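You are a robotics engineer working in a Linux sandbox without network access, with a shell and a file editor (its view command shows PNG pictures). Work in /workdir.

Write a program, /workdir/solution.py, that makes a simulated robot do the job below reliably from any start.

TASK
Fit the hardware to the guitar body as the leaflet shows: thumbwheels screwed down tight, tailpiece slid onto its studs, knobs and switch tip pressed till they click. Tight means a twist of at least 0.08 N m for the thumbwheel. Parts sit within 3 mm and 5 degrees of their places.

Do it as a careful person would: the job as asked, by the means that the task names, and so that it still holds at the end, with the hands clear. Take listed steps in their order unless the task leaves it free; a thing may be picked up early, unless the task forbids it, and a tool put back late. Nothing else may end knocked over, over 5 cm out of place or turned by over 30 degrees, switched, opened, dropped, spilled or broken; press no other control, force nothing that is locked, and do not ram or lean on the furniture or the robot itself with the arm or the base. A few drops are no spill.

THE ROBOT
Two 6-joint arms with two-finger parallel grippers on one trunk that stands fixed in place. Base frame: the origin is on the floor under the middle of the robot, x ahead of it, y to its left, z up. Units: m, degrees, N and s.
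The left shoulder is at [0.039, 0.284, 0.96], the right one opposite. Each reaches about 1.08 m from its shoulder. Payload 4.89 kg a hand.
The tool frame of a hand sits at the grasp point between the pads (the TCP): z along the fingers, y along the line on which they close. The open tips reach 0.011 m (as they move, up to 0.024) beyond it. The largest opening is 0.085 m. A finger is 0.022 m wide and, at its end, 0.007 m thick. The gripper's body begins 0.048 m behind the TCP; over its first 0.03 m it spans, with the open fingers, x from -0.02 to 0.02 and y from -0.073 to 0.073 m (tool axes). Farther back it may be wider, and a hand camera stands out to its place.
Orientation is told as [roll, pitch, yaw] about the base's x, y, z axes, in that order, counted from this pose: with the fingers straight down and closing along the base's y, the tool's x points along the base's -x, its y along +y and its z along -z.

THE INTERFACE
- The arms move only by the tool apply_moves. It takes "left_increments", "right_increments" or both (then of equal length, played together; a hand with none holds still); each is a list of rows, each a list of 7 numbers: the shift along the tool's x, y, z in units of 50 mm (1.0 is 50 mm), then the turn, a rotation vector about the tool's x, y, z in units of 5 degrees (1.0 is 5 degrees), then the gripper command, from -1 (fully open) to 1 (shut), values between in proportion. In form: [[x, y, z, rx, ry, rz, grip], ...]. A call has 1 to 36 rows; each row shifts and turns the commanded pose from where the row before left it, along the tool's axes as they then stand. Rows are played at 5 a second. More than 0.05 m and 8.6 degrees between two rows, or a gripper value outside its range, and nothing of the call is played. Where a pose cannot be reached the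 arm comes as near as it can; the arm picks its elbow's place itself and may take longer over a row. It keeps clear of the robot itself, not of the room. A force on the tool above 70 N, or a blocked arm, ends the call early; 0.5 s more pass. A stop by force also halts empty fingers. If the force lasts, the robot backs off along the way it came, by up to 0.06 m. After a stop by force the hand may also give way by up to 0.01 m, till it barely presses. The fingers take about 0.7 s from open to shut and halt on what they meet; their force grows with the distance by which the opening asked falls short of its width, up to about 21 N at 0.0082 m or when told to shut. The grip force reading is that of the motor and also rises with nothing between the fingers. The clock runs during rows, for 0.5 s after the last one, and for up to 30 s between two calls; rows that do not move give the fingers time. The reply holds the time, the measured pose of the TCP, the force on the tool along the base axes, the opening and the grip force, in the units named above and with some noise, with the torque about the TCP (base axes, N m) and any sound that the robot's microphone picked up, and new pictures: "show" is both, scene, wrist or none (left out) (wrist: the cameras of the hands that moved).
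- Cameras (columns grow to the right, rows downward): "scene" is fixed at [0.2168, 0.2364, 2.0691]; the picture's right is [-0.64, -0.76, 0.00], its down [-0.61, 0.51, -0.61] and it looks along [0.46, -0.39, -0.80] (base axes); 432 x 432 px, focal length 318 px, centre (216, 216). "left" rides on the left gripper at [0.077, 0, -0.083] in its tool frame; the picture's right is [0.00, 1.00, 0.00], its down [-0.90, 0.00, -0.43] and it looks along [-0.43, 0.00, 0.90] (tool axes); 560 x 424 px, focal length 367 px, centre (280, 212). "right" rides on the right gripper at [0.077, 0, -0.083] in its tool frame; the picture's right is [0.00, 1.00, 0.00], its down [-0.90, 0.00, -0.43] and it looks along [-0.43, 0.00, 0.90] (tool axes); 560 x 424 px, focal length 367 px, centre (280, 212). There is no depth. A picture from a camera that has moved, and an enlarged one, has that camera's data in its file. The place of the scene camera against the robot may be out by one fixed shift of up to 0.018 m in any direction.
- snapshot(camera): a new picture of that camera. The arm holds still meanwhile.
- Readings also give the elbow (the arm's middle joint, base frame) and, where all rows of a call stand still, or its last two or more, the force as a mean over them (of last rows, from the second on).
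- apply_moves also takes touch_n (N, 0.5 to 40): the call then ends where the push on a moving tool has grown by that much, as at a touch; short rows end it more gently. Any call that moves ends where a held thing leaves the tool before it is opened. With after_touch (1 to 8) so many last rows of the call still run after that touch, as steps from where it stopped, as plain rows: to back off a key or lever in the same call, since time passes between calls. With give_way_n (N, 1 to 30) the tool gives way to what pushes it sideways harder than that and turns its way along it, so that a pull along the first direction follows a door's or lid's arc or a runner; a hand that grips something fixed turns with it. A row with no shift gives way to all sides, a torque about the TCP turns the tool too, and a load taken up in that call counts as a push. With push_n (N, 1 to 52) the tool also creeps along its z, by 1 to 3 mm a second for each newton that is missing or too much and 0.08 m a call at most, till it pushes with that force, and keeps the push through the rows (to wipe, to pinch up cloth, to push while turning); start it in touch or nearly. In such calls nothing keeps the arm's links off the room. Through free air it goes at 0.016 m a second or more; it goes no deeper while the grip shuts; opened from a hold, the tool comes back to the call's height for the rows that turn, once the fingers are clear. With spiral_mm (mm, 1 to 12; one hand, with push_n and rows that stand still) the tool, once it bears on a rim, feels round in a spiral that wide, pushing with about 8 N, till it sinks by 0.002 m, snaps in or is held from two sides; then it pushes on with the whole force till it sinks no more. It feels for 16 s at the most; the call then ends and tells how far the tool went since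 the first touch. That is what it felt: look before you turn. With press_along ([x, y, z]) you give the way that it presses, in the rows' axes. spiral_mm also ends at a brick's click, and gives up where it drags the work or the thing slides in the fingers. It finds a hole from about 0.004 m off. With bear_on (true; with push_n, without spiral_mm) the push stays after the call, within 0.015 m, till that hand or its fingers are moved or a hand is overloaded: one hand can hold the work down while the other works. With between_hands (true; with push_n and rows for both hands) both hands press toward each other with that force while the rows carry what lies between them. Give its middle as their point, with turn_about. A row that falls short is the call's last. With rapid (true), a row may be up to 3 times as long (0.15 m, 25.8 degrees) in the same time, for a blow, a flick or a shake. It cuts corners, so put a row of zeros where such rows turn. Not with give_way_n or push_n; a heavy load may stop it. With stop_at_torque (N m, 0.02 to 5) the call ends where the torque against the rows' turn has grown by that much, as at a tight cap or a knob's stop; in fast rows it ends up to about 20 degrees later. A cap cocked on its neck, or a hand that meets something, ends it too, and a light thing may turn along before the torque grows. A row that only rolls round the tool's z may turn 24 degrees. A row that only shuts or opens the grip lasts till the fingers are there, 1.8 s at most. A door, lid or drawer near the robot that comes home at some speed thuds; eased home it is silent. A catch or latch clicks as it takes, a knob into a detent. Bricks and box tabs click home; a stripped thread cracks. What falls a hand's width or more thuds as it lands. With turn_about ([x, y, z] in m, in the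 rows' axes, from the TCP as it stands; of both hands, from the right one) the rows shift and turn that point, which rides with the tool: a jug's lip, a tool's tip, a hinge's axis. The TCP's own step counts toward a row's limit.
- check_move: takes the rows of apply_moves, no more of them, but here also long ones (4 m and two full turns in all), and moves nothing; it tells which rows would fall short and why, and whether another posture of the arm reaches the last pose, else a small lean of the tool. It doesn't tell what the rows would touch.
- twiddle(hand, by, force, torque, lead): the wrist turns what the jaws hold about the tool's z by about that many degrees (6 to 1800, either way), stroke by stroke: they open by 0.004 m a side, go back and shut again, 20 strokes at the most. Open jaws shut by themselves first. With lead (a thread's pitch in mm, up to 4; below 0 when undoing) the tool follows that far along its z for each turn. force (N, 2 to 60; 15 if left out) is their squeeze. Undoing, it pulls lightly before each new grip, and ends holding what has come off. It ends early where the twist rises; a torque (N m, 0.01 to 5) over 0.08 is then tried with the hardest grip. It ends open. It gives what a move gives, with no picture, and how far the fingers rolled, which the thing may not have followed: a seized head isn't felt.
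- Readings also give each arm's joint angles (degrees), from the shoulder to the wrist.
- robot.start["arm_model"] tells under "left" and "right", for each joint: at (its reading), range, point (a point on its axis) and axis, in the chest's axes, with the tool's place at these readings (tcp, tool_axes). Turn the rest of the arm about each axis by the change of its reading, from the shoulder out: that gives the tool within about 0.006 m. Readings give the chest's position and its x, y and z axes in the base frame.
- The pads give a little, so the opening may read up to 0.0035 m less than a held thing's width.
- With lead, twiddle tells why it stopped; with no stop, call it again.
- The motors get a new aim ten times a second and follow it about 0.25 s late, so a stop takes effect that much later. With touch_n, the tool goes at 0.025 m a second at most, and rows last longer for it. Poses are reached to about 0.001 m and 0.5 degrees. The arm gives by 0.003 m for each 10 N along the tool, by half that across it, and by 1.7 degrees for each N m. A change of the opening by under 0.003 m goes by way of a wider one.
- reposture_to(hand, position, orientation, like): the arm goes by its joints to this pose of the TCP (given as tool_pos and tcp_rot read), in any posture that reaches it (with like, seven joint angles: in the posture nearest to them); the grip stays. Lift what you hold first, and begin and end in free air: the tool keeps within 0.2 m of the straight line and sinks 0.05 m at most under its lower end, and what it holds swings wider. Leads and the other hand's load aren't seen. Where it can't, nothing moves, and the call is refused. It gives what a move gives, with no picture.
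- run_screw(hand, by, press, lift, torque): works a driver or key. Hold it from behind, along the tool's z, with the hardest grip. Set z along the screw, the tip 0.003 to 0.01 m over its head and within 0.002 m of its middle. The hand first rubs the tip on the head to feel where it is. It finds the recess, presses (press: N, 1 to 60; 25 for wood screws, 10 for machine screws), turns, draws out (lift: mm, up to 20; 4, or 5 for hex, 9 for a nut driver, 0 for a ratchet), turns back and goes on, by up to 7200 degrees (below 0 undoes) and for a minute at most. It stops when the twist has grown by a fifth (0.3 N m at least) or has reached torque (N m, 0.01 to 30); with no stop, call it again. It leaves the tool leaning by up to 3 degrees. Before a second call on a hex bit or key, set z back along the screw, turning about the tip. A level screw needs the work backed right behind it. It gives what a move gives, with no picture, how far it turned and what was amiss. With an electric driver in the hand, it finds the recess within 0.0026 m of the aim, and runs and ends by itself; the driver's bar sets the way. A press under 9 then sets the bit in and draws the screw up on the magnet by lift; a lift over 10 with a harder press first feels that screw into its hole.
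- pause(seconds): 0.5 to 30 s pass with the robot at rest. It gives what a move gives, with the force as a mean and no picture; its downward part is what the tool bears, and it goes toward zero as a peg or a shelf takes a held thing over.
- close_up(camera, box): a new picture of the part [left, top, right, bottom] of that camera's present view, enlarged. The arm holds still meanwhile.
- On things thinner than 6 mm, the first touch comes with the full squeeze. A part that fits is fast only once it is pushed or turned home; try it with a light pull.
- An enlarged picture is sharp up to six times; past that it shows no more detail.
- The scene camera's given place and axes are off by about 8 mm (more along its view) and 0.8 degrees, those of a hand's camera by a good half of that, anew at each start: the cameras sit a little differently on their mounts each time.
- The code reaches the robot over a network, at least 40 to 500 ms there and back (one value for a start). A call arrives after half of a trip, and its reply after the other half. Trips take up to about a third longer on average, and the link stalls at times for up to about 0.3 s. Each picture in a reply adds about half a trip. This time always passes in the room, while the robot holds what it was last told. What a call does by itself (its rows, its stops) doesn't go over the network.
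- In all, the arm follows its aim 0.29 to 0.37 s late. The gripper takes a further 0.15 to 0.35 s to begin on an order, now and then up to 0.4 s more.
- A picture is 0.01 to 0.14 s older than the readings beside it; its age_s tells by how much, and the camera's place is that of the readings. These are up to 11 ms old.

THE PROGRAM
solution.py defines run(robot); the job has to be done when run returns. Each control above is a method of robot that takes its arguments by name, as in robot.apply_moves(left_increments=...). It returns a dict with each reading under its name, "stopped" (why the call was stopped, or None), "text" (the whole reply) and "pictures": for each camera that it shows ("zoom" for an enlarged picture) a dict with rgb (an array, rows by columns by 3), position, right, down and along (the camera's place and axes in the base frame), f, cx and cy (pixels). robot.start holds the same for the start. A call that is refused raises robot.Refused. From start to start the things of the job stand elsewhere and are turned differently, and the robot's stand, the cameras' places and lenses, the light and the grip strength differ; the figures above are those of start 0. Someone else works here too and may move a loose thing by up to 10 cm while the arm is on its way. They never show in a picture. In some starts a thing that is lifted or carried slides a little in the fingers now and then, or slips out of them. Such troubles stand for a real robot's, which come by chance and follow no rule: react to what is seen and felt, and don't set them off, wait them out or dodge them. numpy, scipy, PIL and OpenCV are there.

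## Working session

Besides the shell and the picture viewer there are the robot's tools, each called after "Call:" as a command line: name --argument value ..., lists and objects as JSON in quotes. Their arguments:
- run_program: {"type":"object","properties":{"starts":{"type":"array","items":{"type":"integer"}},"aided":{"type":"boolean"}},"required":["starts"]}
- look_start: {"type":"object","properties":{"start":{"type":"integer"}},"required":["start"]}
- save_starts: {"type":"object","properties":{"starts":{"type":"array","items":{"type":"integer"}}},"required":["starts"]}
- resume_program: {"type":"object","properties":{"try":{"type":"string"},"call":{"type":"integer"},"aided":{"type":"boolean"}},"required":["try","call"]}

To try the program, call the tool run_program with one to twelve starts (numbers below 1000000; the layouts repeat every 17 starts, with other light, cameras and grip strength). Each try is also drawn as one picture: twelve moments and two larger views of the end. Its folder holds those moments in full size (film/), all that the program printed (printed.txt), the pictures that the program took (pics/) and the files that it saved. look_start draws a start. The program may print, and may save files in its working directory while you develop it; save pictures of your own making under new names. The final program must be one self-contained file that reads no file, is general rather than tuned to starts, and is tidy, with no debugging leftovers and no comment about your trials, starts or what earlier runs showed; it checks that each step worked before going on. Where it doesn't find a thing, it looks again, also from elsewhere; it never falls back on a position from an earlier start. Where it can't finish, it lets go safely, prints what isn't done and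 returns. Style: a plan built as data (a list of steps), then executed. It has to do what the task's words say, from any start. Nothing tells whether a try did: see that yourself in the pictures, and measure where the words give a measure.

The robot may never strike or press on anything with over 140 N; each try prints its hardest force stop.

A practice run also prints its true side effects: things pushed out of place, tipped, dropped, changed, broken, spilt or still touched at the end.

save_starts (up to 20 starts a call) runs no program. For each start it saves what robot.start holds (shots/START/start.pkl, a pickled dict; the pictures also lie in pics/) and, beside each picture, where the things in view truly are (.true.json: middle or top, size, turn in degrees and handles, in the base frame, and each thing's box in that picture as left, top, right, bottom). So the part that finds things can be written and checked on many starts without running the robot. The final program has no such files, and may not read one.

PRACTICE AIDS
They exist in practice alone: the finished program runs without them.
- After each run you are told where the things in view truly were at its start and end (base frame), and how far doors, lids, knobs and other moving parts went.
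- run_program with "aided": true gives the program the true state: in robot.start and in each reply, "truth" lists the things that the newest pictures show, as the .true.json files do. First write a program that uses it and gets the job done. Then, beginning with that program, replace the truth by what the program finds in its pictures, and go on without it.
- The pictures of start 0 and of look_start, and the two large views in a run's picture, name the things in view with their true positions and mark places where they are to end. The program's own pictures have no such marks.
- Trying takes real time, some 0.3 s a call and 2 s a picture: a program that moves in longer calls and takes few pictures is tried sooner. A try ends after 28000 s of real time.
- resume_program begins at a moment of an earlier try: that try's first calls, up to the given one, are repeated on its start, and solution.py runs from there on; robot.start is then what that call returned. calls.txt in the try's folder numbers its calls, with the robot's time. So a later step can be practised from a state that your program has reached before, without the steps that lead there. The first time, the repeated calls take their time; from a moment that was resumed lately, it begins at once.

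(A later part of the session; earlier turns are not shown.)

```bash
cd /workdir && sed -n 960,1420p solution.py
```

```text
        """The point between the fingertips and the line on which they close, on a part at this pose."""
        return apply(pose, self.tip), (pose @ self.tool)[:3, 1]


def closing_lines(kind, top):
    """The lines of a part's frame along which the fingers can close on it from that face."""
    if not kind.round:
        lines = (X, Y) if kind is TAILPIECE and top[2] > 0 else (X, Z)
        return [sign * line for line in lines if not line @ top for sign in (1, -1)]
    if top[2]:
        return [turn(Z, yaw)[:3, 0] for yaw in ANY_YAW]
    return [sign * line for line in (np.cross(top, Z), Z) for sign in (1, -1)]


@lru_cache(None)
def pad_places(length, height):
    """Where the fingertip may lie on a side of that half length and half height (mm):
    (lean, along, up, bite, cost).  A round part touches the pad along a line."""
    bites = [bite for bite in (4, 5.5, 7, 8.5, 10, 13) if bite < 2 * height + 2] if height else (3, 4.5, 6, 7.5, 9)
    offsets = (0, -4, 4, -7, 7)
    if length > 15:
        offsets = [offset for offset in (0, -8, 8, -14, 14, -20, 20, -28, 28) if abs(offset) <= length - 10]
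    inner, places = in_pad(PAD[:, 0], PAD[:, 2], 1.2 * MM), []
    for lean in (0, 8, -8, 16, -16, 24, -24, 32, -32, 40, -40, 45, -45, 50, -50):
        pad = apply(turn(Y, 180 - lean), PAD)[:, ::2] / MM
        for bite, offset in product(bites, offsets):
            rise = height - bite - pad[:, 1].min()
            level = inner & (np.abs(pad[:, 1] + rise) <= height + 0.3)
            along = offset - pad[level, 0].mean()
            touch = pad[level & (np.abs(pad[:, 0] + along) <= length + 0.3)]
            if len(touch) > 3 and norm(touch.std(0)) > 0.9:
                depth = height - rise - touch[:, 1].min() + 1.2 if height else bite
                cost = (lean / 30) ** 2 + 5 / depth + 2 / norm(touch.std(0)) + abs(offset) / min(length + 8, 20)
                places.append((lean, along * MM, rise * MM, bite, cost))
    return places


@lru_cache(16)
def grasps(kind, face):
    """The ways to hold a part from one of its faces, best first.

    Fingers on the tailpiece's ends stay above its ears; a finger on the bridge's saddles reaches over their ridge."""
    found, top = [], np.array(face)
    for closing in closing_lines(kind, top):
        along = np.cross(closing, top)
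        length, height, half = (np.abs(v) @ kind.half for v in (along, top, closing))
        entries = [(7, 0, 0), (3, 0, 0.6)]
        if kind.round and closing[2]:
            length, height, half, entries = 0.6 * kind.half[0], kind.half[0], kind.half[2], [(7, 0, 1), (3, 0, 1.6)]
        elif kind.round:
            length, height, half = abs(along[2]) * kind.half[2], abs(top[2]) * kind.half[2], kind.half[0]
        elif along[1]:
            entries += [(1.8, 0, 3)]
            entries += [(3 + abs(cant) / 8, cant, 1.5 + abs(cant) / 10) for cant in (8, -8, 16, -16, 24, -24)]
        between_ears = kind is TAILPIECE and closing[1]
        side, shallowest, deepest = frame(np.c_[along, closing, top]), 3.5, 6 if between_ears else 15
        if kind is BRIDGE and closing[2]:
            side, half, length, shallowest = shift(SADDLE / 2 * MM * Z) @ side, half + SADDLE / 2 * MM, 0.03, 9
        for lean, x, z, bite, cost in pad_places(round(length / MM, 2), round(height / MM, 2)):
            tool = side @ shift(x, 0, z) @ turn(Y, 180 - lean) @ shift(-tip_depth(2 * half) * Z)
            found += [Grasp(tool, 2 * half, 2 * (half + room * MM), cost + extra + bool(between_ears), cant)
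                      for room, cant, extra in entries
                      if shallowest + half / MM * np.sin(np.radians(abs(cant))) < bite + kind.round < deepest]
    return sorted(found, key=lambda grasp: grasp.cost)


# ------------------------------------------------------------------- bench

NOMINAL_HEIGHT = 0.8
LONG, SMALL = (PICKUP, BRIDGE, TAILPIECE), (WHEEL, KNOB, TIP)
OVERVIEWS = ([(-160, 20), (-320, 20), (-480, 20), (-440, -170), (-260, -170), (-80, -170)],
             [(-20, -170), (150, -170), (320, -170), (360, 20), (200, 20), (20, 20)])
ASIDES = ((0, 0, 0), (70, -40, 0), (-70, 40, 0))


@dataclass(eq=False)
class Part:
    """A part of the kit.  seen: looked at since it was last touched; staged: set down on a free spot;
    fast: clicked or tightened; fitted: the step that it has completed."""
    kind: Kind
    pose: np.ndarray
    shades: np.ndarray
    colour: str = None
    seen: bool = True
    staged: bool = False
    fast: bool = False
    fitted: object = None


class Bench:
    """What is known of the things on the table, and the travelling and looking that keep it known."""

    def __init__(self, robot, kit):
        self.robot, self.kit, self.arms = robot, kit, [Arm(robot, "left"), Arm(robot, "right")]
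        self.guitar, self.pushed, self.parts, self.first_views = None, False, [], []
        self.lost, self.surveys, self.empty, self.vain = None, 0, [], []

    def lying(self, without=None):
        held = [arm.load.part for arm in self.arms if arm.load]
        return [part for part in self.parts if part is not without and part not in held]

    def relief(self, without=None):
        return Relief(self.guitar, self.lying(without))

    def around(self, point, without=None):
        """The things that may hide some of a part at this point."""
        fixed = (BODY, FITTINGS) if point[2] > self.guitar[2, 3] - 0.01 else (BODY, BOARD)
        near = [part for part in self.lying(without) if norm(part.pose[:3, 3] - point) < 0.13]
        return [(shape, self.guitar) for shape in fixed] + [(part.kind.shape, part.pose) for part in near]

    def nearest_arms(self, point):
        return sorted(self.arms, key=lambda arm: norm(arm.base - point))

    def other(self, arm):
        return self.arms[arm is self.arms[0]]

    def in_vain(self, point, line):
        """Whether the fingers have already worked at this point, along about this line, to no avail."""
        return any(norm(point - earlier) < 5 * MM and abs(line @ along) > 0.9 for earlier, along in self.vain)

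    # Travel.

    def travel(self, arm, goal, opening=None, alone=True):
        """Go to a pose, over all that is on the table; the other arm makes room first if it is to be alone."""
        if alone:
            self.park(self.other(arm))
        opening = arm.asked if opening is None else opening
        path = np.array([arm.pose, *arm.swing(arm.pose, goal)])
        if self.guitar is not None:
            gaps = sorted(round(gap / MM) for gap in (arm.opening, max(opening, arm.opening)))
            points = [finger_points(*gaps[::-1]), hand_points(gaps[1])]
            if arm.load:
                points.append(apply(arm.load.place, arm.load.part.kind.shape.points))
            relief = self.relief()
            lift = np.maximum(0.015 - relief.gap(apply(path, np.vstack(points)), relief.wide), 0)
            lift[1:-1] = np.max([lift[:-2], lift[1:-1], lift[2:]], 0)
            path[:, 2, 3] += lift
        rise = [path[0]] if path[0, 2, 3] > arm.pose[2, 3] else []
        poses = [*rise, *path[1:], goal] + [goal] * bool(path[-1, 2, 3] > goal[2, 3])
        stopped = arm.play(poses, [arm.asked] * len(rise) + [opening] * (len(poses) - len(rise)))
        if stopped or norm(arm.pose[:3, 3] - goal[:3, 3]) > 0.02:
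            raise Trouble(f"the {arm.side} hand did not get there ({stopped})")

    def park(self, arm):
        if norm(arm.pose[:3, 3] - arm.home[:3, 3]) > 0.03:
            self.travel(arm, arm.home, alone=False)

    # Looking.

    def viewpoints(self, arm, target, distance):
        """The tool poses from which the arm's camera sees a point from that far."""
        relief, out = self.relief(), unit((target - arm.base) * [1, 1, 0])
        turns = np.array([turn(np.cross(out, Z), lean) @ turn(out, sideways) @ turn(Z, yaw)
                          for lean, sideways, yaw in product((-15, 0, 15, 30, 45), (0, -28, 28), ANY_YAW)])
        tools = shift(target) @ turns @ DOWN @ shift(-CAMERA - distance * SIGHT)
        tools = tools[relief.admits(arm, tools, WIDE, WIDE, 5)]
        tools = tools[relief.gap(apply(tools, finger_points(85, 85)), relief.wide) > 0.016]
        eyes, point = apply(inv(self.guitar) @ tools, CAMERA), apply(inv(self.guitar), target)
        hidden = BODY.hides(eyes, point + 3 * MM * Z, grow=-2 * MM)
        return tools if hidden.all() else tools[~hidden]

    def look(self, target, size=0.0, earlier=(), tilt=33, distance=0.2, arms=None):
        """A view of a point, slanting by about the tilt, from another side than the earlier views."""
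        for arm in arms or self.nearest_arms(target):
            tools = self.viewpoints(arm, target, distance)
            if len(tools):
                sights = tools[:, :3, :3] @ SIGHT
                cost = np.abs(angle(sights, -Z) - tilt) / 10 + arm.effort(tools)
                cost += sum(np.maximum(45 - angle(sights, target - view.eye), 0) / 6 for view in earlier)
                self.travel(arm, tools[cost.argmin()], WIDE)
                return arm.photograph(target if size else None, size)
        raise Trouble("there is nowhere to look from")

    def look_ahead(self, arm, attempt):
        """A view from high up, out over the table."""
        yaw = arm.sign * (-10, 15, -25, 30)[attempt]
        self.travel(arm, shift(0.5, 0.24 * arm.sign, 1.1) @ turn(Z, yaw) @ turn(Y, -25) @ DOWN, WIDE, alone=False)
        return arm.photograph()

    def locate_guitar(self):
        """Find the guitar, first from afar and then from above, and calibrate the cameras on it."""
        for attempt in range(4):
            for arm in self.arms:
                arm.camera = Camera()
            pose, score = find_guitar([self.look_ahead(arm, attempt) for arm in self.arms], NOMINAL_HEIGHT)
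            if score < 0.35:
                continue
            self.guitar = pose
            views = [self.look(pose[:3, 3] + arm.sign * (0.05 + 0.05 * attempt) * Y, distance=0.42, arms=[arm])
                     for arm in self.arms]
            pose, score = find_guitar(views, NOMINAL_HEIGHT)
            self.guitar = fit(views, BODY, pose, (12, 10, 8, 6, 4), FLAT)
            if score > 0.45 and self.calibrate(apply(self.guitar, (0.015 * attempt - 0.06) * X)):
                return
        raise Stuck("the guitar was not found")

    def varied_views(self, arm, target):
        """Views with the hand turned about every axis, so that the camera's offsets can be told from the target's."""
        tools, views = self.viewpoints(arm, target, 0.2), []
        tools = tools[angle(tools[:, :3, :3] @ SIGHT, -Z) < 56]
        while len(tools) and len(views) < 6:
            mean = (tools[:, :3, :3] + sum(view.tool[:3, :3] for view in views)) / (len(views) + 1)
            sameness = (np.linalg.svd(mean, compute_uv=False) ** 6).sum(1)
            self.travel(arm, tools[(sameness + 0.02 * arm.effort(tools)).argmin()], WIDE)
            views.append(arm.photograph())
        return views

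    def calibrate(self, target):
        """Fit the guitar's pose and the cameras' mounts together.  Returns whether both hands see it in one place."""
        views, poses = [], []
        for arm in self.arms[::-1]:
            own = self.varied_views(arm, target)
            pose = fit(own, FITTINGS, self.guitar, (5, 4, 3), FLAT)
            pose = fit(own, FITTINGS, pose, (3, 3, 2, 2, 1, 1, 0.5, 0.3, 0.3), LEVEL, calibrate=True)
            if agreement(own, FITTINGS, pose) < 0.3:
                return False
            self.guitar, arm.camera.calibrated, views, poses = pose, True, views + own, poses + [pose]
        self.guitar = fit(views, FITTINGS, self.guitar, (1, 0.5, 0.3, 0.3), LEVEL, calibrate=True)
        return norm(poses[0][:3, 3] - poses[1][:3, 3]) < 4 * MM

    def look_over(self):
        """Views of all the places on the guitar."""
        views = []
        for x in (-0.135, -0.135, 0, 0):
            views.append(self.look(apply(self.guitar, x * X), 0, views[-1:], tilt=25))
        return views

    def follow_guitar(self):
        """Measure the guitar's place anew, since it may slide a little under the hands, with what is fitted to it."""
        views = self.look_over()
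        others = [(part.kind.shape, part.pose) for part in self.lying()]
        pose = fit(views, FITTINGS, self.guitar, (3, 2, 1, 0.5, 0.3), FLAT, others=others)
        if agreement(views, FITTINGS, pose, others) > 0.3:
            for part in self.parts:
                if part.fitted:
                    part.pose = pose @ inv(self.guitar) @ part.pose
            self.guitar = pose
        self.pushed = False

    def missing(self, kinds):
        return any(sum(part.kind is kind for part in self.parts) < self.kit.count(kind) for kind in kinds)

    def overviews(self, aside):
        """Views from above of all the table round the guitar.  The board in them tells each camera's tint."""
        views, board = [], apply(self.guitar, lattice(range(-430, 330, 5), (-200, -185, -170), [BOARD_Z]) * MM)
        for arm, targets in zip(self.arms, OVERVIEWS):
            points = apply(self.guitar, np.add([(x, y, BOARD_Z) for x, y in targets], aside) * MM)
            own = [self.look(point, tilt=10, distance=0.32, arms=[arm]) for point in points]
            shades = [view.sample(view.log, view.project(board)[None])[0][view.shows(board)] for view in own]
            arm.camera.tint, views = np.median(np.vstack(shades), 0), views + own
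        return views

    def revisit(self, view):
        arm = next(arm for arm in self.arms if arm.camera is view.camera)
        self.travel(arm, view.tool, WIDE)
        return arm.photograph()

    def survey(self, wanted):
        """Look over the table, forget the parts that are gone and make out new ones of the wanted kinds.

        After a loss it looks for what has changed since the first time; then it looks from other places."""
        earlier = [] if self.surveys % 3 else self.first_views
        views = [self.revisit(view) for view in earlier] or self.overviews(ASIDES[self.surveys % 3])
        self.parts = [part for part in self.parts if part.fitted or agreement(views, part.kind.shape, part.pose) > 0.09]
        self.surveys, known = self.surveys + 1, len(self.parts)
        for kinds, places in zip((LONG, SMALL), sites(views, earlier, self.relief(), self.lost, self.empty)):
            misses = 0
            for site in places:
                if misses == 12 or not self.missing(set(kinds) & set(wanted)):
                    break
                if any(covers(part, site) for part in self.parts[known:]):
                    continue
                part = self.make_out(site, kinds)
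                if part and self.missing([part.kind]):
                    self.parts.append(part)
                else:
                    self.empty.append(site[:3, 3])
                    misses += 1
        if not self.first_views:
            self.first_views, relief = views, self.relief()
            for view in views:
                view.free = unexplained(view, relief, 3 * MM)

    def make_out(self, site, kinds, old=None):
        """The part that lies at a site, from as many close views as it takes to be sure; None if there is none."""
        relief, others, views = self.relief(old), self.around(site[:3, 3], old), []
        size = 2 * max(kind.radius for kind in kinds) + 0.035
        for count in (3, 5, 7):
            while len(views) < count:
                views.append(self.look(site[:3, 3], size, views))
            found = [(kind, *best_pose(views, kind, rough_poses(views, kind, site, relief), others)) for kind in kinds]
            kind, pose, weight, margin = max(found, key=lambda candidate: candidate[2])
            if weight < 0.6 * kind.enough or weight > 1.7 * kind.enough and margin > 0.15:
                break
            site = shift(pose[:3, 3] - site[:3, 3]) @ site
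        if weight < kind.enough or np.mean(relief.gaps(apply(pose, kind.shape.points), relief.inner) < -3 * MM) > 0.3:
            return None
        pose = settled(views, kind, pose, relief, others)
        return Part(kind, pose, colours(views, kind, pose))

    def review(self, part):
        """Look again at a part that has been touched or has moved; forget it if it is gone."""
        kind, centre = part.kind, part.pose[:3, 3]
        others, views = self.around(centre, part), []
        for _ in range(3):
            views.append(self.look(centre, 2 * kind.radius + 0.025, views))
        pose, weight, _ = best_pose(views, kind, [part.pose], others)
        if weight > kind.enough and difference(kind, pose, part.pose)[1] < 20:
            part.pose, part.seen = settled(views, kind, pose, self.relief(part), others), True
            return
        found = self.make_out(shift(centre) @ turn(Z, np.degrees(np.arctan2(-pose[0, 1], pose[1, 1]))), [kind], part)
        if not found:
            self.parts.remove(part)
            self.lost, self.surveys, self.empty = centre, 0, []
            raise Trouble(f"the {kind.name} is not where it was")
        part.pose, part.seen = found.pose, True


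def covers(part, site):
    """Whether a site lies on a known part, as seen from above."""
    offsets = apply(part.pose, part.kind.shape.points) - site[:3, 3]
    return norm(offsets[:, :2], axis=1).min() < (0.011 if part.kind.round else 0.017)


# ---------------------------------------------------------------- handling

HOVER = 0.035
ON_BOARD = np.array([shift(0, 0, height) for height in (0, HOVER)])


@dataclass
class Load:
    """A held part, its pose in the tool's frame, and a pose in which it can always be put back."""
    part: Part
    grasp: Grasp
    place: np.ndarray
    refuge: np.ndarray


def way_in(tool):
    """The poses, first to last, by which the open fingers come down on either side of a part."""
    upward = unit(Z - tool[2, 1] * tool[:3, 1])
    return np.array([shift(upward * height) @ tool for height in (HOVER, 0.014, 0)])


def holds(bench, part, relief, suits):
    """The arms, and the grasps that suit, which can take a part where it lies, best first."""
    arms = bench.nearest_arms(part.pose[:3, 3])
    for grasp in filter(suits, grasps(part.kind, tuple(upper_face(part.kind, part.pose)))):
        way, contact = way_in(part.pose @ grasp.entry), grasp.contact(part.pose)
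        for arm in arms:
            if relief.admits(arm, way, grasp.opening, grasp.width).all() and not bench.in_vain(*contact):
                yield arm, grasp


def deliverable(relief, arm, grasp, goals, stations):
    """The first few goals to which the arm can bring a part so held, by the stations (shifts from the goal)."""
    goals = goals[arm.reaches(goals @ grasp.tool, 4)]
    for station in stations:
        goals = goals[relief.admits(arm, station @ goals @ grasp.tool, grasp.width + 0.007, grasp.width, 4)]
    return goals


def resting(kind, face):
    """The pose of a part that lies on the plane z = 0 with that face up."""
    pose = turn(Y if face[2] else np.cross(face, Z), angle(face, Z))
    return shift(-apply(pose, kind.shape.corners)[:, 2].min() * Z) @ pose


def free_spots(bench, kind, relief):
    """Poses on the board where a part can be set down with room all round, the handiest first."""
    spots = lattice(range(-420, 321, 20), range(-185, 121, 15), [BOARD_Z]) * MM
    spots = spots[np.argsort(norm(spots - (0.0, -0.18, 0), axis=1))]
    turns = [turn(Z, yaw) for yaw in range(0, 360, 30)]
    spots = np.array([bench.guitar @ shift(spot) for spot in spots])[:, None] @ turns
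    room = lattice(np.linspace(-1, 1, 7), np.linspace(-1, 1, 13), [0]) * (0.034, kind.radius + 0.018, 0)
    chosen = []
    for group in spots:
        good = np.abs(relief.gaps(apply(group, room), relief.tight)).max(1) < 2 * MM
        if good.any() and all(norm(group[0, :3, 3] - earlier[0, :3, 3]) > 0.05 for earlier in chosen):
            chosen.append(group[good])
    if not chosen:
        raise Trouble(f"there is no room to set the {kind.name} down")
    return np.vstack(chosen[:10])


def sight_load(arm, kind, place):
    """A held part's pose in the tool's frame as the hand's camera makes it out, and how well that agrees."""
    view = arm.photograph(apply(arm.pose, place[:3, 3]), 2 * kind.radius + 0.03)
    slips = [shift(x * X + z * Z) @ turn_about(place[:3, 3], Y, pitch)
             for x, z, pitch in product((0, -5 * MM, 5 * MM), (0, 5 * MM), (0, -12, 12))]
    poses = [fit([view], kind.shape, arm.pose @ slip @ place, free=SLIDE, axes=arm.pose[:3, :3]) for slip in slips]
    weights = np.array([evidence([view], kind.shape, pose) for pose in poses])
    pose = poses[weights.argmax() if weights.max() > 1.25 * weights[0] else 0]
    return inv(arm.pose) @ pose, agreement([view], kind.shape, pose)


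def grip(arm, part, grasp, refuge):
    """Shut the fingers on a part and make sure that it is between them."""
    arm.open_to(0)
    arm.rest(1)
    if abs(arm.opening - grasp.width) > (2.5 + abs(grasp.cant) / 8) * MM:
        arm.open_to(grasp.opening)
        raise Trouble(f"the fingers missed the {part.kind.name}")
    place = inv(grasp.tool) if grasp.cant else inv(arm.pose) @ part.pose
    place[1, 3] = inv(grasp.tool)[1, 3]
    arm.load = Load(part, grasp, place, refuge)


def check_load(arm):
    """Allow for any slide in the fingers.  Along the camera's line of sight it takes a close match to tell one."""
    load = arm.load
    sighted, match = sight_load(arm, load.part.kind, load.place)
    if match < 0.25:
        raise Trouble(f"the {load.part.kind.name} is not held as it was")
    slide, sight = sighted[:3, 3] - load.place[:3, 3], unit(load.place[:3, 3] - CAMERA)
    if norm(np.cross(slide, sight)) > 1.3 * MM or difference(load.part.kind, sighted, load.place)[1] > 4.5:
        load.place = sighted if match > 0.7 else shift(-(slide @ sight) * sight) @ sighted


def pick_up(bench, arm, part, grasp):
    """Take a part, after a last look at whether it is still there."""
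    kind, (hover, near, tool) = part.kind, way_in(part.pose @ grasp.entry)
    bench.travel(arm, hover, grasp.opening)
    part.seen = False
    views, others = [arm.photograph(part.pose[:3, 3], 2 * kind.radius + 0.03)], bench.around(part.pose[:3, 3], part)
    pose = fit(views, kind.shape, part.pose, free=FLAT, others=others)
    moved, turned = difference(kind, pose, part.pose)
    if agreement(views, kind.shape, pose, others) < 0.27 or moved > 2.5 * MM or turned > 5:
        raise Trouble(f"the {kind.name} has moved")
    bench.vain.append(grasp.contact(part.pose))
    arm.line(near)
    if not arm.feel_to(tool):
        arm.line(hover)
        raise Trouble(f"the fingers met something at the {kind.name}")
    grip(arm, part, grasp, part.pose)
    bench.vain.pop()
    part.fast = False
    arm.move(0.025 * Z, 0.013)


def carry(bench, arm, goal, alone=True):
    """Bring the held part to a pose."""
    bench.travel(arm, goal @ inv(arm.load.place), alone=alone)
    check_load(arm)
    tool = goal @ inv(arm.load.place)
    if not arm.reaches(tool, -6):
        raise Trouble(f"the {arm.load.part.kind.name} has turned in the fingers")
    arm.line(tool)


def short_of(arm, goal):
    """How far the held part still is from a goal, as a vector."""
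    return goal[:3, 3] - (arm.pose @ arm.load.place)[:3, 3]


def descend(arm, goal, force):
    """Lower the held part toward a goal until it touches.  Returns how far above the goal it is."""
    arm.line(shift(-4 * MM * Z) @ goal @ inv(arm.load.place), touch_n=force)
    return -short_of(arm, goal)[2]
```

```bash
cd /workdir && sed -n 1420,1910p solution.py
```

```text
def open_hand(arm):
    """Leave the held part where it is."""
    load, arm.load = arm.load, None
    load.part.pose, load.part.seen = arm.pose @ load.place, False
    arm.open_to(load.grasp.width + 0.007)


def release(arm):
    open_hand(arm)
    arm.move(HOVER * Z, 0.02)


def set_down(bench, arm, goal):
    part = arm.load.part
    carry(bench, arm, shift(0.025 * Z) @ goal)
    if descend(arm, goal, 3) > 5 * MM:
        raise Trouble(f"something is in the way of the {part.kind.name}")
    release(arm)
    part.staged = True


def next_faces(kind, face, grasp):
    """The faces, a quarter turn or less from the upper one, that bring a part nearer to upright."""
    if face[2] > -0.5:
        return [Z]
    across = np.cross(Z, grasp.tool[:3, 1]).round(9) if kind.round else X
    return [across, -across]


def restage_plans(bench, part, faces):
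    """Ways for one hand to set a part down on another, free spot, with one of faces(grasp) up."""
    relief = bench.relief(part)
    spots = free_spots(bench, part.kind, relief)
    spots = spots[norm((spots - part.pose)[:, :3, 3], axis=1) > 0.03]

    def within_lean(grasp):
        return [face for face in faces(grasp) if face @ grasp.tool[:3, 2] < -0.35]

    for arm, grasp in holds(bench, part, relief, within_lean):
        for face in within_lean(grasp):
            for goal in deliverable(relief, arm, grasp, spots @ resting(part.kind, face), ON_BOARD)[:1]:
                yield arm, grasp, goal


def hand_cloud(grasp):
    """Points on a hand as it comes to a part or leaves it, in the part's frame."""
    opening, width = round(grasp.opening / MM), round(grasp.width / MM)
    points = np.vstack([finger_points(opening, width), hand_points(opening)])
    return np.vstack([apply(grasp.tool, points - back * Z) for back in (0, 0.02, 0.04)])


def hand_over_plans(bench, part):
    """Ways to give a long part a quarter turn by passing it, held near its two ends, from hand to hand."""
    kind, relief = part.kind, bench.relief(part)
    face, spots = upper_face(kind, part.pose), free_spots(bench, kind, relief)
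    middle = bench.guitar[:3, 3] * (1, 0, 1) + (-0.13, 0, 0.06)

    def near_an_end(grasp, canted=False):
        return abs(grasp.tip[1]) > 0.016 and (canted or not grasp.cant)

    def at_ease(arm, meeting, grasp):
        return relief.admits(arm, meeting @ grasp.tool, grasp.opening, grasp.width, 12)[0]

    @lru_cache(None)
    def takings(giver, new):
        given, taken = unit([0, giver.sign, 1]), unit([0, -giver.sign, 1])
        meeting = frame(np.c_[given, taken, np.cross(given, taken)] @ [face, new, np.cross(face, new)], middle)
        taker, goals, found = bench.other(giver), spots @ resting(kind, np.array(new)), []
        for grasp in filter(near_an_end, grasps(kind, new)):
            if len(found) < 40 and grasp.opening > grasp.width + 0.01 and at_ease(taker, meeting, grasp):
                found += [(grasp, goal) for goal in deliverable(relief, taker, grasp, goals, ON_BOARD)[:1]]
        return meeting, found

    for giver, first in holds(bench, part, relief, lambda grasp: near_an_end(grasp, part.staged)):
        for new in next_faces(kind, face, first):
            meeting, found = takings(giver, tuple(new))
            if at_ease(giver, meeting, first):
                hand = cKDTree(hand_cloud(first))
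                for second, goal in found:
                    if first.tip[1] * second.tip[1] < 0 and hand.query(hand_cloud(second))[0].min() > 0.014:
                        yield giver, first, meeting, second, goal


def hand_over(bench, part, giver, first, meeting, second, goal):
    taker = bench.other(giver)
    pick_up(bench, giver, part, first)
    carry(bench, giver, meeting)
    part.pose = giver.pose @ giver.load.place
    tool = part.pose @ second.tool
    bench.travel(taker, tool @ shift(-0.08 * Z), second.opening, alone=False)
    taker.line(tool @ shift(-0.02 * Z))
    try:
        if not taker.feel_to(tool):
            raise Trouble(f"the {taker.side} hand did not get to the {part.kind.name}")
        grip(taker, part, second, goal)
    except Trouble:
        taker.line(tool @ shift(-0.08 * Z))
        raise
    open_hand(giver)
    giver.line(giver.pose @ shift(-0.08 * Z), 0.02)
    set_down(bench, taker, goal)


def pinch_plans(bench, part):
    """Ways to lift a wedged long part by its edges, with upright fingers, and to lay it on a free spot."""
    relief, side = bench.relief(part), unit(np.cross(part.pose[:3, 1], Z))
    level = frame(np.c_[side, np.cross(Z, side), Z], part.pose[:3, 3])
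    corners = apply(inv(level) @ part.pose, part.kind.shape.corners)
    width, (left, right) = np.ptp(corners[:, 0]), corners[corners[:, 0].argsort()[[0, -1]]]
    goals = free_spots(bench, part.kind, relief) @ shift(-corners[:, 2].min() * Z) @ inv(level) @ part.pose
    for height, lean, along, yaw, arm in product(range(-7, 3), (0, 16, 32), (0, -14, 14), (90, -90), bench.arms):
        corner = np.array([6 * MM * np.sign(lean), 0, tip_depth(width) - 5 * MM])
        tool = (level @ shift((left[0] + right[0]) / 2, along * MM, (height + 5) * MM)
                @ turn(Z, yaw) @ turn(Y, 180 - lean) @ shift(-corner))
        grasp = Grasp(inv(part.pose) @ tool, width, width + 0.008)
        contact = grasp.contact(part.pose)
        if relief.admits(arm, way_in(tool), grasp.opening, width).all() and not bench.in_vain(*contact):
            for goal in deliverable(relief, arm, grasp, goals, ON_BOARD)[:1]:
                yield arm, grasp, goal


def rearrange(bench, part):
    """Bring a part to a free spot on the board, if possible turned toward upright."""
    face = upper_face(part.kind, part.pose)
    if not part.kind.round and face[2] < 0.5 and not face[1]:
        for plan in hand_over_plans(bench, part):
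            return hand_over(bench, part, *plan)
    wedged = not part.kind.round and angle(part.pose[:3, :3] @ face, Z) > 15
    for arm, grasp, goal in chain(restage_plans(bench, part, lambda grasp: next_faces(part.kind, face, grasp)),
                                  restage_plans(bench, part, lambda grasp: [face]),
                                  pinch_plans(bench, part) if wedged else ()):
        pick_up(bench, arm, part, grasp)
        return set_down(bench, arm, goal)
    return nudge(bench, part)


def fingertip_plans(bench, relief, point, way, length):
    """Arms and tool poses that put a shut fingertip just before a point, with room to push that far along a way."""
    yaws = ANY_YAW if way[2] else np.degrees(np.arctan2(way[1], way[0])) + np.array([90, 270])
    centre = point - way * (0.013 if way[2] else 0.017)
    for lean, arm in product((0, 12, -12, 24, -24, 36, -36, 45, -45), bench.nearest_arms(point)):
        corner = np.array([6 * MM * np.sign(lean), 0, tip_depth(0) - 5 * MM])
        tools = np.array([shift(centre) @ turn(Z, yaw) @ turn(Y, 180 - lean) @ shift(-corner) for yaw in yaws])
        for station in (HOVER * Z, *np.outer(np.linspace(0, 0.009 + length, 5), way)):
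            tools = tools[relief.admits(arm, shift(station) @ tools, 0, 0, 4)]
        if len(tools):
            yield arm, tools[arm.effort(tools).argmin()]


def push(bench, part, pushes, force):
    """Make and return the first of the pushes (point, way, length) that a fingertip has room for, up to a force."""
    relief = bench.relief(part)
    part.seen = False
    for point, way, length in pushes:
        for arm, tool in fingertip_plans(bench, relief, point, way, length):
            bench.travel(arm, shift(HOVER * Z) @ tool, 0)
            if arm.line(tool, touch_n=4):
                raise Trouble(f"the fingertip met something at the {part.kind.name}")
            clicks = arm.clicks
            arm.move((0.016 + length) * way, touch_n=force)
            part.fast = part.fast or arm.clicks > clicks
            arm.move(-0.006 * way)
            arm.move((HOVER + 0.01) * Z)
            return point, way, length
    raise Trouble(f"the {part.kind.name} is out of a fingertip's reach")


def nudge(bench, part):
    """Push a part that the fingers cannot get round toward level, open ground."""
    relief, centre, points = bench.relief(part), part.pose[:3, 3], apply(part.pose, part.kind.shape.points)
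    halo, floor, found = np.vstack(points[::8, None] + ring(0.02, 0, count=12)), points[:, 2].min(), []
    for yaw, length, height in product(ANY_YAW, (0.008, 0.02, 0.035), (floor + 7.5 * MM, centre[2] + 5 * MM)):
        way = turn(Z, yaw)[:3, 0]
        sunk = (relief.gaps(points + np.linspace(0, length, 6)[:, None, None] * way, relief.inner) < -3 * MM).mean(1)
        if sunk.max() < sunk[0] + 0.08 and apply(inv(bench.guitar), centre + length * way)[1] > (TABLE_FRONT + 35) * MM:
            local = (points - centre) @ turn(Z, yaw)[:3, :3]
            behind = centre + way * local[np.abs(local[:, 1]) < 0.012, 0].min()
            uneven = np.abs(relief.height[relief.cells(halo + length * way)] - floor) > 3 * MM
            found.append((uneven.mean() + length + height, np.array([*behind[:2], height]), way, length))
    pushes = [entry[1:] for entry in sorted(found, key=lambda entry: entry[0]) if not bench.in_vain(*entry[1:3])]
    point, way, length = push(bench, part, pushes, 6)
    bench.vain.append((point, way))
    part.pose = shift(way * length / 2) @ part.pose


def put_back(bench, arm):
    """Set the held part down on a free spot, or where it came from.  The fingers open only once it is down."""
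    load, kind, relief = arm.load, arm.load.part.kind, bench.relief()
    held = Grasp(inv(load.place), arm.opening, arm.opening)
    spots = free_spots(bench, kind, relief) @ resting(kind, upper_face(kind, load.refuge))
    goal = (*deliverable(relief, arm, held, spots, ON_BOARD), load.refuge)[0]
    bench.travel(arm, shift(HOVER * Z) @ goal @ held.tool)
    if descend(arm, shift(-4 * MM * Z) @ goal, 3) > 0.014:
        descend(arm, shift(-4 * MM * Z) @ goal, 6)
    release(arm)


def write_off(bench, arm):
    """Note that the held part has fallen, most likely onto what is under the hand."""
    part, relief = arm.load.part, bench.relief()
    pose, arm.load = arm.pose @ arm.load.place, None
    part.pose, part.seen = shift(-relief.gap(apply(pose, part.kind.shape.points), relief.inner) * Z) @ pose, False


def let_go(bench):
    """Free the hands after a trouble.  A part that cannot be put back is lowered onto what is under it."""
    for arm, attempt in product(bench.arms, range(5)):
        with suppress(Trouble, bench.robot.Refused):
            if arm.load and arm.empty:
                write_off(bench, arm)
            elif arm.load and attempt < 3:
                arm.rest(1)
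                put_back(bench, arm)
            elif arm.load:
                arm.move(-0.3 * Z, touch_n=3)
                release(arm)


# --------------------------------------------------------------------- job

BEHIND = 0.022
TIGHT, TIGHT_ENOUGH = 0.14, 0.105


def lower_into(bench, arm, seat, step):
    """Lower the held part onto its post or into its cavity, feeling for the way if it lands on the rim."""
    part, clicks, goal = arm.load.part, arm.clicks, shift(step.thread * MM * Z) @ seat
    carry(bench, arm, shift(0.028 * Z) @ goal)
    arm.line(shift(0.018 * Z) @ goal @ inv(arm.load.place))
    height = descend(arm, goal, 3)
    if height > 5 * MM:
        arm.press(-Z, 9, spiral_mm=5)
        height = -short_of(arm, goal)[2]
    if height > 0.5 * MM and not step.thread:
        height = descend(arm, goal, 8)
    if height > 6 * MM:
        arm.move(0.02 * Z)
        raise Trouble(f"the {step.name} did not go in")
    part.fast = arm.clicks > clicks
    release(arm)


def slide_onto(bench, arm, seat, step):
    """Feel for the guitar's top behind the studs, and slide the held tailpiece onto them just above it."""
    ahead = bench.guitar[:3, 0]
    start = shift(-BEHIND * ahead) @ seat
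    carry(bench, arm, shift(0.025 * Z) @ start)
    arm.line(shift(0.008 * Z) @ start @ inv(arm.load.place))
    if descend(arm, shift(-2 * MM * Z) @ start, 3) > 4 * MM:
        raise Trouble(f"something is in the way of the {step.name}")
    goal = shift((2 * MM - short_of(arm, seat)[2]) * Z) @ seat @ inv(arm.load.place)
    arm.line(shift((7 * MM - BEHIND) * ahead) @ goal)
    for force in (5, 9):
        arm.line(shift(2 * MM * ahead) @ goal, touch_n=force)
    if short_of(arm, seat) @ ahead > 3 * MM:
        arm.line(shift(-BEHIND * ahead) @ goal)
        raise Trouble(f"the {step.name} did not slide on")
    release(arm)


def press_home(bench, part, seat, step):
    """Press a part down with a fingertip."""
    push(bench, part, [(apply(part.pose, part.kind.half * Z), -Z, 6 * MM)], 18)
    part.pose = seat


def push_home(bench, part, seat, step):
    """Push the tailpiece toward the neck with a fingertip."""
    push(bench, part, [(apply(part.pose, part.kind.half * (-1, 0, 0.3)), bench.guitar[:3, 0], 3 * MM)], 8)
    part.pose = seat


def clockwise(pose, seat, angles):
    """A pose turned clockwise about a post by each of the angles."""
    return np.array([turn_about(seat[:3, 3], Z, -degrees) @ pose for degrees in angles])


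def longest_stroke(bench, part, seat):
    """The arm and the tool's poses for the longest clockwise turn of a wheel about its post."""
    relief, plans = bench.relief(part), []
    turns = clockwise(seat, seat, range(0, 720, 8))
    for arm, grasp in product(bench.arms, grasps(WHEEL, tuple(Z))):
        if grasp.tool[0, 1] > 0.999 and grasp.opening < grasp.width + 0.01 and grasp.cost < 4:
            tools = turns @ grasp.tool
            good = relief.admits(arm, shift(-2 * MM * Z) @ tools, grasp.width + 0.01, grasp.width, 6)
            ends = np.flatnonzero(np.diff(np.r_[0, good, 0])).reshape(-1, 2)
            plans += [(grasp.cost + 30 / min(last - first, 24), arm, tools[first:last][:24]) for first, last in ends]
    if not plans:
        raise Trouble("the thumbwheel is out of reach")
    return min(plans, key=lambda plan: plan[0])[1:]


def twist_felt(arm, seat):
    """The torque about a post with which its wheel resists the hand."""
    return (arm.torque + np.cross(arm.pose[:3, 3] - seat[:3, 3], arm.force))[2]


def tighten(arm, seat):
    """Turn the held wheel on in small steps.  Returns the greatest twist that it bore for three steps."""
    twists, best = [0, 0], 0
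    while best < TIGHT and len(twists) < 10:
        arm.play(clockwise(arm.pose, seat, [3]))
        twists.append(twist_felt(arm, seat))
        best = max(best, np.mean(twists[-3:]))
    return best


def screw_down(bench, part, seat, step):
    """Turn a wheel down its post, stroke by stroke; whenever it resists, measure whether it is tight.

    A twist that the fingers cannot raise to TIGHT has to be measured twice running."""
    arm, stroke = longest_stroke(bench, part, seat)
    opening, turned, resists, twists = 2 * part.kind.half[0] + 0.01, 0, False, [0]
    bench.travel(arm, shift(HOVER * Z) @ stroke[0], opening)
    part.seen = False
    arm.line(shift(0.014 * Z) @ stroke[0])
    if not arm.feel_to(stroke[0]):
        raise Trouble(f"the fingers met something at the {step.name}")
    while not part.fast and turned < 360 * (step.thread + 2):
        centred = arm.pose @ shift(apply(inv(arm.pose), seat[:3, 3]) * Y)
        if resists:
            arm.play([centred] * 2, [opening, 0])
            twists.append(tighten(arm, seat))
            part.fast, resists = twists[-1] > TIGHT or min(twists[-2:]) > TIGHT_ENOUGH, False
            print(f"{step.name}: bears a twist of {twists[-1]:.2f} N m")
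        else:
            poses = [centred, *clockwise(centred, seat, 8 * np.arange(len(stroke)))]
            stopped = arm.play(poses, [opening] + [0] * len(stroke), stop_at_torque=TIGHT)
            resists = stopped or twist_felt(arm, seat) > 0.08
        done = np.degrees(norm(rotvec(inv(centred) @ arm.pose)))
        turned += done
        arm.open_to(opening)
        if not part.fast:
            arm.play(stroke[:max(round(done / 8), 1)][::-1])
    arm.move(HOVER * Z, 0.02)
    part.pose = seat


@dataclass
class Step:
    """A part and its seat (mm in the guitar's frame, z being that of its underside); how it is
    put there, and how it is driven home.  thread: the length to be screwed; fastens: it must click or be tight."""
    name: str
    kind: Kind
    seat: tuple
    put: callable = lower_into
    drive: callable = press_home
    fastens: bool = False
    thread: float = 0.0
    colour: str = None


PLAN = [
    Step("near thumbwheel", WHEEL, (*POSTS[0], 4), drive=screw_down, fastens=True, thread=6.5),
    Step("far thumbwheel", WHEEL, (*POSTS[1], 4), drive=screw_down, fastens=True, thread=6.5),
    Step("bridge", BRIDGE, (POSTS[0][0], 0, 11)),
    Step("tailpiece", TAILPIECE, (STUDS[0][0], 0, 1.5), slide_onto, push_home),
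    Step("silver pickup", PICKUP, (CAVITIES[0], 0, -14), colour="silver"),
    Step("black pickup", PICKUP, (CAVITIES[1], 0, -14), colour="black"),
    Step("cream pickup", PICKUP, (CAVITIES[2], 0, -14), colour="cream"),
    Step("switch tip", TIP, (*SWITCH, 7), fastens=True),
    Step("first knob", KNOB, (*POTS[0], 3.2), fastens=True),
    Step("second knob", KNOB, (*POTS[1], 3.2), fastens=True),
]


def likeness(colour, part):
    """How much a pickup looks like one of that colour, as against the others."""
    brightness, warmth = part.shades.mean(1), part.shades[:, 0] - part.shades[:, 2]
    return {"black": -5 * brightness.mean(), "silver": 0,
            "cream": 4 * np.median(warmth) + 0.5 * brightness.mean() - brightness.std()}[colour]


def name_colours(pickups):
    """Share out the colours that no pickup has yet among the pickups that have none."""
    unnamed = [part for part in pickups if not part.colour]
    spare = {step.colour for step in PLAN if step.colour} - {part.colour for part in pickups}
    for part, colour in zip(unnamed, max(permutations(spare), key=lambda names: sum(map(likeness, names, unnamed)))):
        part.colour = colour


def choose_part(bench, step, seat):
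    """The loose part for a step; the table is searched while any of its kind is missing."""
    while bench.missing([step.kind]) and bench.surveys < 5:
        bench.survey([step.kind] if bench.first_views else bench.kit)
    if not bench.missing([PICKUP]):
        name_colours([part for part in bench.parts if part.kind is PICKUP])
    loose = [part for part in bench.parts if (part.kind, part.colour) == (step.kind, step.colour) and not part.fitted]
    if not loose:
        raise Stuck(f"the {step.name} was not found")
    return min(loose, key=lambda part: norm(part.pose[:3, 3] - seat[:3, 3]) - 0.02 * part.staged)


def direct_route(bench, part, seat, step):
    """An arm, a grasp and a turn of the seat by which a part can go straight there, or None."""
    relief, stations = bench.relief(part), list(ON_BOARD)
    seats = np.array([seat @ turn(Z, yaw) for yaw in part.kind.yaws])
    stations[0] = shift(step.thread * MM * Z)
    if step.put is slide_onto:
        stations += [shift(-BEHIND * bench.guitar[:3, 0] + height * Z) for height in (-2 * MM, HOVER)]
    for arm, grasp in holds(bench, part, relief, lambda grasp: not grasp.cant and (part.staged or grasp.cost < 3)):
        goals = deliverable(relief, arm, grasp, seats, stations)
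        if len(goals):
            rolls = arm.posture(goals @ grasp.tool)[1]
            return arm, grasp, goals[np.abs(rolls - arm.posture(part.pose @ grasp.tool)[1] / 2).argmin()]
    return None


def seat_of(bench, step):
    return bench.guitar @ shift(np.multiply(step.seat, MM) + step.kind.half * Z)


def is_within(kind, pose, seat, across, height, degrees):
    """Whether a pose is within so many millimetres across and in height, and so many degrees, of a seat."""
    offset = apply(inv(seat), pose[:3, 3]) / MM
    return norm(offset[:2]) < across and abs(offset[2]) < height and difference(kind, pose, seat)[1] < degrees


def advance(bench, step):
    """Do the next thing that a step needs.  Returns whether the step is seen to be done."""
    if bench.pushed:
        bench.follow_guitar()
    seat = seat_of(bench, step)
    part = choose_part(bench, step, seat)
    if not part.seen:
        bench.review(part)
    if is_within(part.kind, part.pose, seat, 2.2, 1.6, 4) and (part.fast or not step.fastens):
        part.fitted = step
    elif is_within(part.kind, part.pose, seat, 4, step.thread + 6, 12):
        bench.pushed = True
        step.drive(bench, part, seat, step)
    elif upper_face(part.kind, part.pose)[2] > 0.5 and (route := direct_route(bench, part, seat, step)):
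        arm, grasp, goal = route
        pick_up(bench, arm, part, grasp)
        step.put(bench, arm, goal, step)
    else:
        rearrange(bench, part)
    return part.fitted is step


def carry_out(bench, step):
    """Work at a step until it is seen to be done."""
    bench.vain, bench.surveys = [], min(bench.surveys, 3)
    for _ in range(30):
        try:
            if advance(bench, step):
                return
        except (Trouble, bench.robot.Refused) as trouble:
            print(f"{step.name}: {trouble}")
            let_go(bench)
    raise Stuck(f"the {step.name} could not be fitted")


def inspect(bench):
    """Look the guitar over.  Returns the steps whose parts, not being fast, are no longer seen in their seats."""
    views, undone = bench.look_over(), []
    for step, part in product(PLAN, bench.parts):
        if part.fitted is step and not step.fastens:
            others = bench.around(part.pose[:3, 3], part)
            pose = fit(views, part.kind.shape, part.pose, others=others)
            seated = is_within(part.kind, pose, seat_of(bench, step), 2.2, 2, 8)
            if not seated or agreement(views, part.kind.shape, pose, others) < 0.25:
                part.fitted, part.seen = None, False
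                undone.append(step)
    return undone


def work_through(bench, steps):
    """Carry out the steps in their order, striking each off the list when it is done."""
    while steps:
        carry_out(bench, steps[0])
        steps.pop(0)


def run(robot):
    bench, steps = Bench(robot, [step.kind for step in PLAN]), list(PLAN)
    try:
        bench.locate_guitar()
        work_through(bench, steps)
        steps = inspect(bench)
        work_through(bench, steps)
    except (Stuck, Trouble, robot.Refused) as trouble:
        print(trouble)
    for arm in bench.arms:
        with suppress(Trouble, robot.Refused):
            bench.park(arm)
    print("Not done: " + ", ".join(step.name for step in steps) if steps else "All the hardware is fitted.")
```

```bash
cd /workdir && cat w/dev.py w/dev2.py | head -120; python - <<'E'
import cv2,glob,numpy as np
fs=sorted(glob.glob('/workdir/runs/024_start71/pics/*.png'),key=lambda f:int(f.split('/')[-1].split('_')[0]))[-14:]
ims=[cv2.resize(cv2.imread(f),(350,265)) for f in fs]
ims+= [ims[0]*0]*(16-len(ims))
cv2.imwrite('/workdir/w/f2.png',np.vstack([np.hstack(ims[i:i+4]) for i in range(0,16,4)]))
E
```

```text
# ---- development hooks
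import pickle as _pk, time as _tm, os as _os, sys as _sys
np.set_printoptions(precision=2,suppress=True,linewidth=200)
_PICS=[]; _N=[0]
class _Spy:
    def __init__(s,robot): s._r=robot; s.start=robot.start; s.Refused=robot.Refused; s.last=dict(robot.start); s.log=open('spy.txt','w')
    def __getattr__(s,name):
        f=getattr(s._r,name)
        def call(**kw):
            r=f(**kw); _N[0]+=1
            if 'left_tool_pos' in r: s.last=r
            if 'truth' in r: s.truth=r['truth']
            who=_sys._getframe(1); names=[]
            while who and len(names)<5: names+=[who.f_code.co_name]*(who.f_code.co_name not in('_w','<listcomp>','_play','_follow')); who=who.f_back
            line='#%d %s %s '%(_N[0],r.get('clock'),'<'.join(names[1:4]))
            if name=='apply_moves':
                for side in('left','right'):
                    if side+'_increments' in kw:
                        line+='%s n%d %s %s F%s T%s w%.1f '%(side[0],len(kw[side+'_increments']),(np.array(r[side+'_tool_pos'])*1e3).round(1),r[side+'_tcp_rot'],r[side+'_contact_force'],r[side+'_wrist_torque'],r[side+'_width']*1e3)
                line+=str({k:(np.round(v,3).tolist() if k!='give' else v) for k,v in kw.items() if 'incre' not in k} or '')
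                line+=' | '+' / '.join(l for l in r['text'].split('\n') if not (l.startswith(('left_','right_','clock','chest')) or 'joints allow' in l))
            else: line+=name+' '+str(kw.get('camera',''))
            for cam,p in r.get('pictures',{}).items():
                side=kw.get('camera',cam); d=dict(p,side=side,call=_N[0],name='<'.join(names[1:4]),truth=r.get('truth'))
                if side!='scene': d.update({k:s.last[side+'_'+k] for k in('tool_pos','tcp_rot','width')})
                d['rgb']=cv2.imencode('.png',d['rgb'])[1]; _PICS.append(d); line+=' pic%d'%(len(_PICS)-1)
            s.log.write(line+'\n'); s.log.flush()
            return r
        return call
def _note(*a):
    _SPY.log.write('    >> '+' '.join(str(x) for x in a)+'\n'); _SPY.log.flush()
def _show(T): return '%s r%s'%((T[:3,3]*1e3).round(1),np.degrees(rotvec(T)).round(1))
_run=run
def run(robot):
    global _SPY
    _SPY=_Spy(robot); t0=_tm.time(); c0=_tm.process_time()
    try: _run(_SPY)
    finally:
        _pk.dump(_PICS,open('pics.pkl','wb')); print('real %.0f cpu %.0f sim %s pics %d'%(_tm.time()-t0,_tm.process_time()-c0,_SPY.last['clock'],len(_PICS)))


def _wrap(name,after,owner=None):
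    f=getattr(owner,name) if owner else globals()[name]
    def _w(*a,**k):
        try: r=f(*a,**k)
        except Trouble as e: _note(name,'TROUBLE',e); raise
        after(r,*a,**k); return r
    if owner: setattr(owner,name,_w)
    else: globals()[name]=_w
_B=[None]; _STATE=[]
def _g(p): return _show(inv(_B[0].guitar)@p)+' tilt%.0f'%angle(p[:3,2],Z)
_bi=Bench.__init__
def _init(s,*a): _bi(s,*a); _B[0]=s
Bench.__init__=_init
def _caller(n=2): return _sys._getframe(n+1).f_code.co_name
_wrap('find_guitar',lambda r,*a:_note('find_guitar',_show(r[0]),'%.2f'%r[1]))
_wrap('calibrate',lambda r,b,*a:_note('calibrate',r,_show(b.guitar),[_show(x.camera.mount) for x in b.arms]),Bench)
_wrap('sites',lambda r,*a:_note('sites',[[(apply(inv(_B[0].guitar),p[:3,3])[:2]*1e3).round().tolist() for p in l] for l in r]))
_wrap('best_pose',lambda r,v,k,g,o:_note('  best',k.name,len(v),_g(r[0]),'e%.0f m%.2f a%.2f'%(r[1],r[2],_agreement(v,k.shape,r[0],o))))
_agreement=agreement
def agreement(v,s,p,o=()):
    r=_agreement(v,s,p,o); c=_sys._getframe(1).f_code.co_name
    if c in('pick_up','calibrate','inspect','follow_guitar'): _note('  agreement',c,'%.2f'%r,_g(p))
    return r
_wrap('make_out',lambda r,b,site,*a:_note('MAKE_OUT',(apply(inv(b.guitar),site[:3,3])*1e3).round(),r and (r.kind.name,_g(r.pose),'bright %.2f sd %.2f warm %.2f'%(r.shades.mean(),r.shades.mean(1).std(),np.median(r.shades[:,0]-r.shades[:,2])))),Bench)
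_wrap('review',lambda r,b,p:_note('REVIEW',p.kind.name,_g(p.pose),'fast',p.fast),Bench)
_wrap('sight_load',lambda r,a,k,p:_note('  sight',k.name,((r[0]-p)[:3,3]*1e3).round(1),np.degrees(rotvec(r[0]@inv(p))).round(1),'a%.2f'%r[1]))
_wrap('descend',lambda r,a,g,f:_note('  descend',(-short_of(a,g)*1e3).round(1)))
_pu=pick_up
def pick_up(b,a,p,G):
    _note('PICK',p.kind.name,a.side,_g(p.pose),'cost %.1f cant %d lean %.0f open %.0f'%(G.cost,G.cant,angle((p.pose@G.tool)[:3,2],-Z),(G.opening-G.width)*500),'tip',(G.tip*1e3).round(1)); return _pu(b,a,p,G)
_adv=advance
def advance(b,step):
    _note('=====',step.name)
    try: return _adv(b,step)
    except Trouble as e: _note('TROUBLE',e); raise
_BASE=[0]
_wrap('tighten',lambda r,*a:_note('  tighten %.3f'%r))
_wrap('inspect',lambda r,*a:_note('INSPECT',[s.name for s in r]))
_wrap('nudge',lambda r,b,p:_note('NUDGE',_g(p.pose)))
_fg=Bench.follow_guitar
def _follow(b):
    old=b.guitar; _fg(b); _note('FOLLOW',_show(inv(old)@b.guitar))
Bench.follow_guitar=_follow
```

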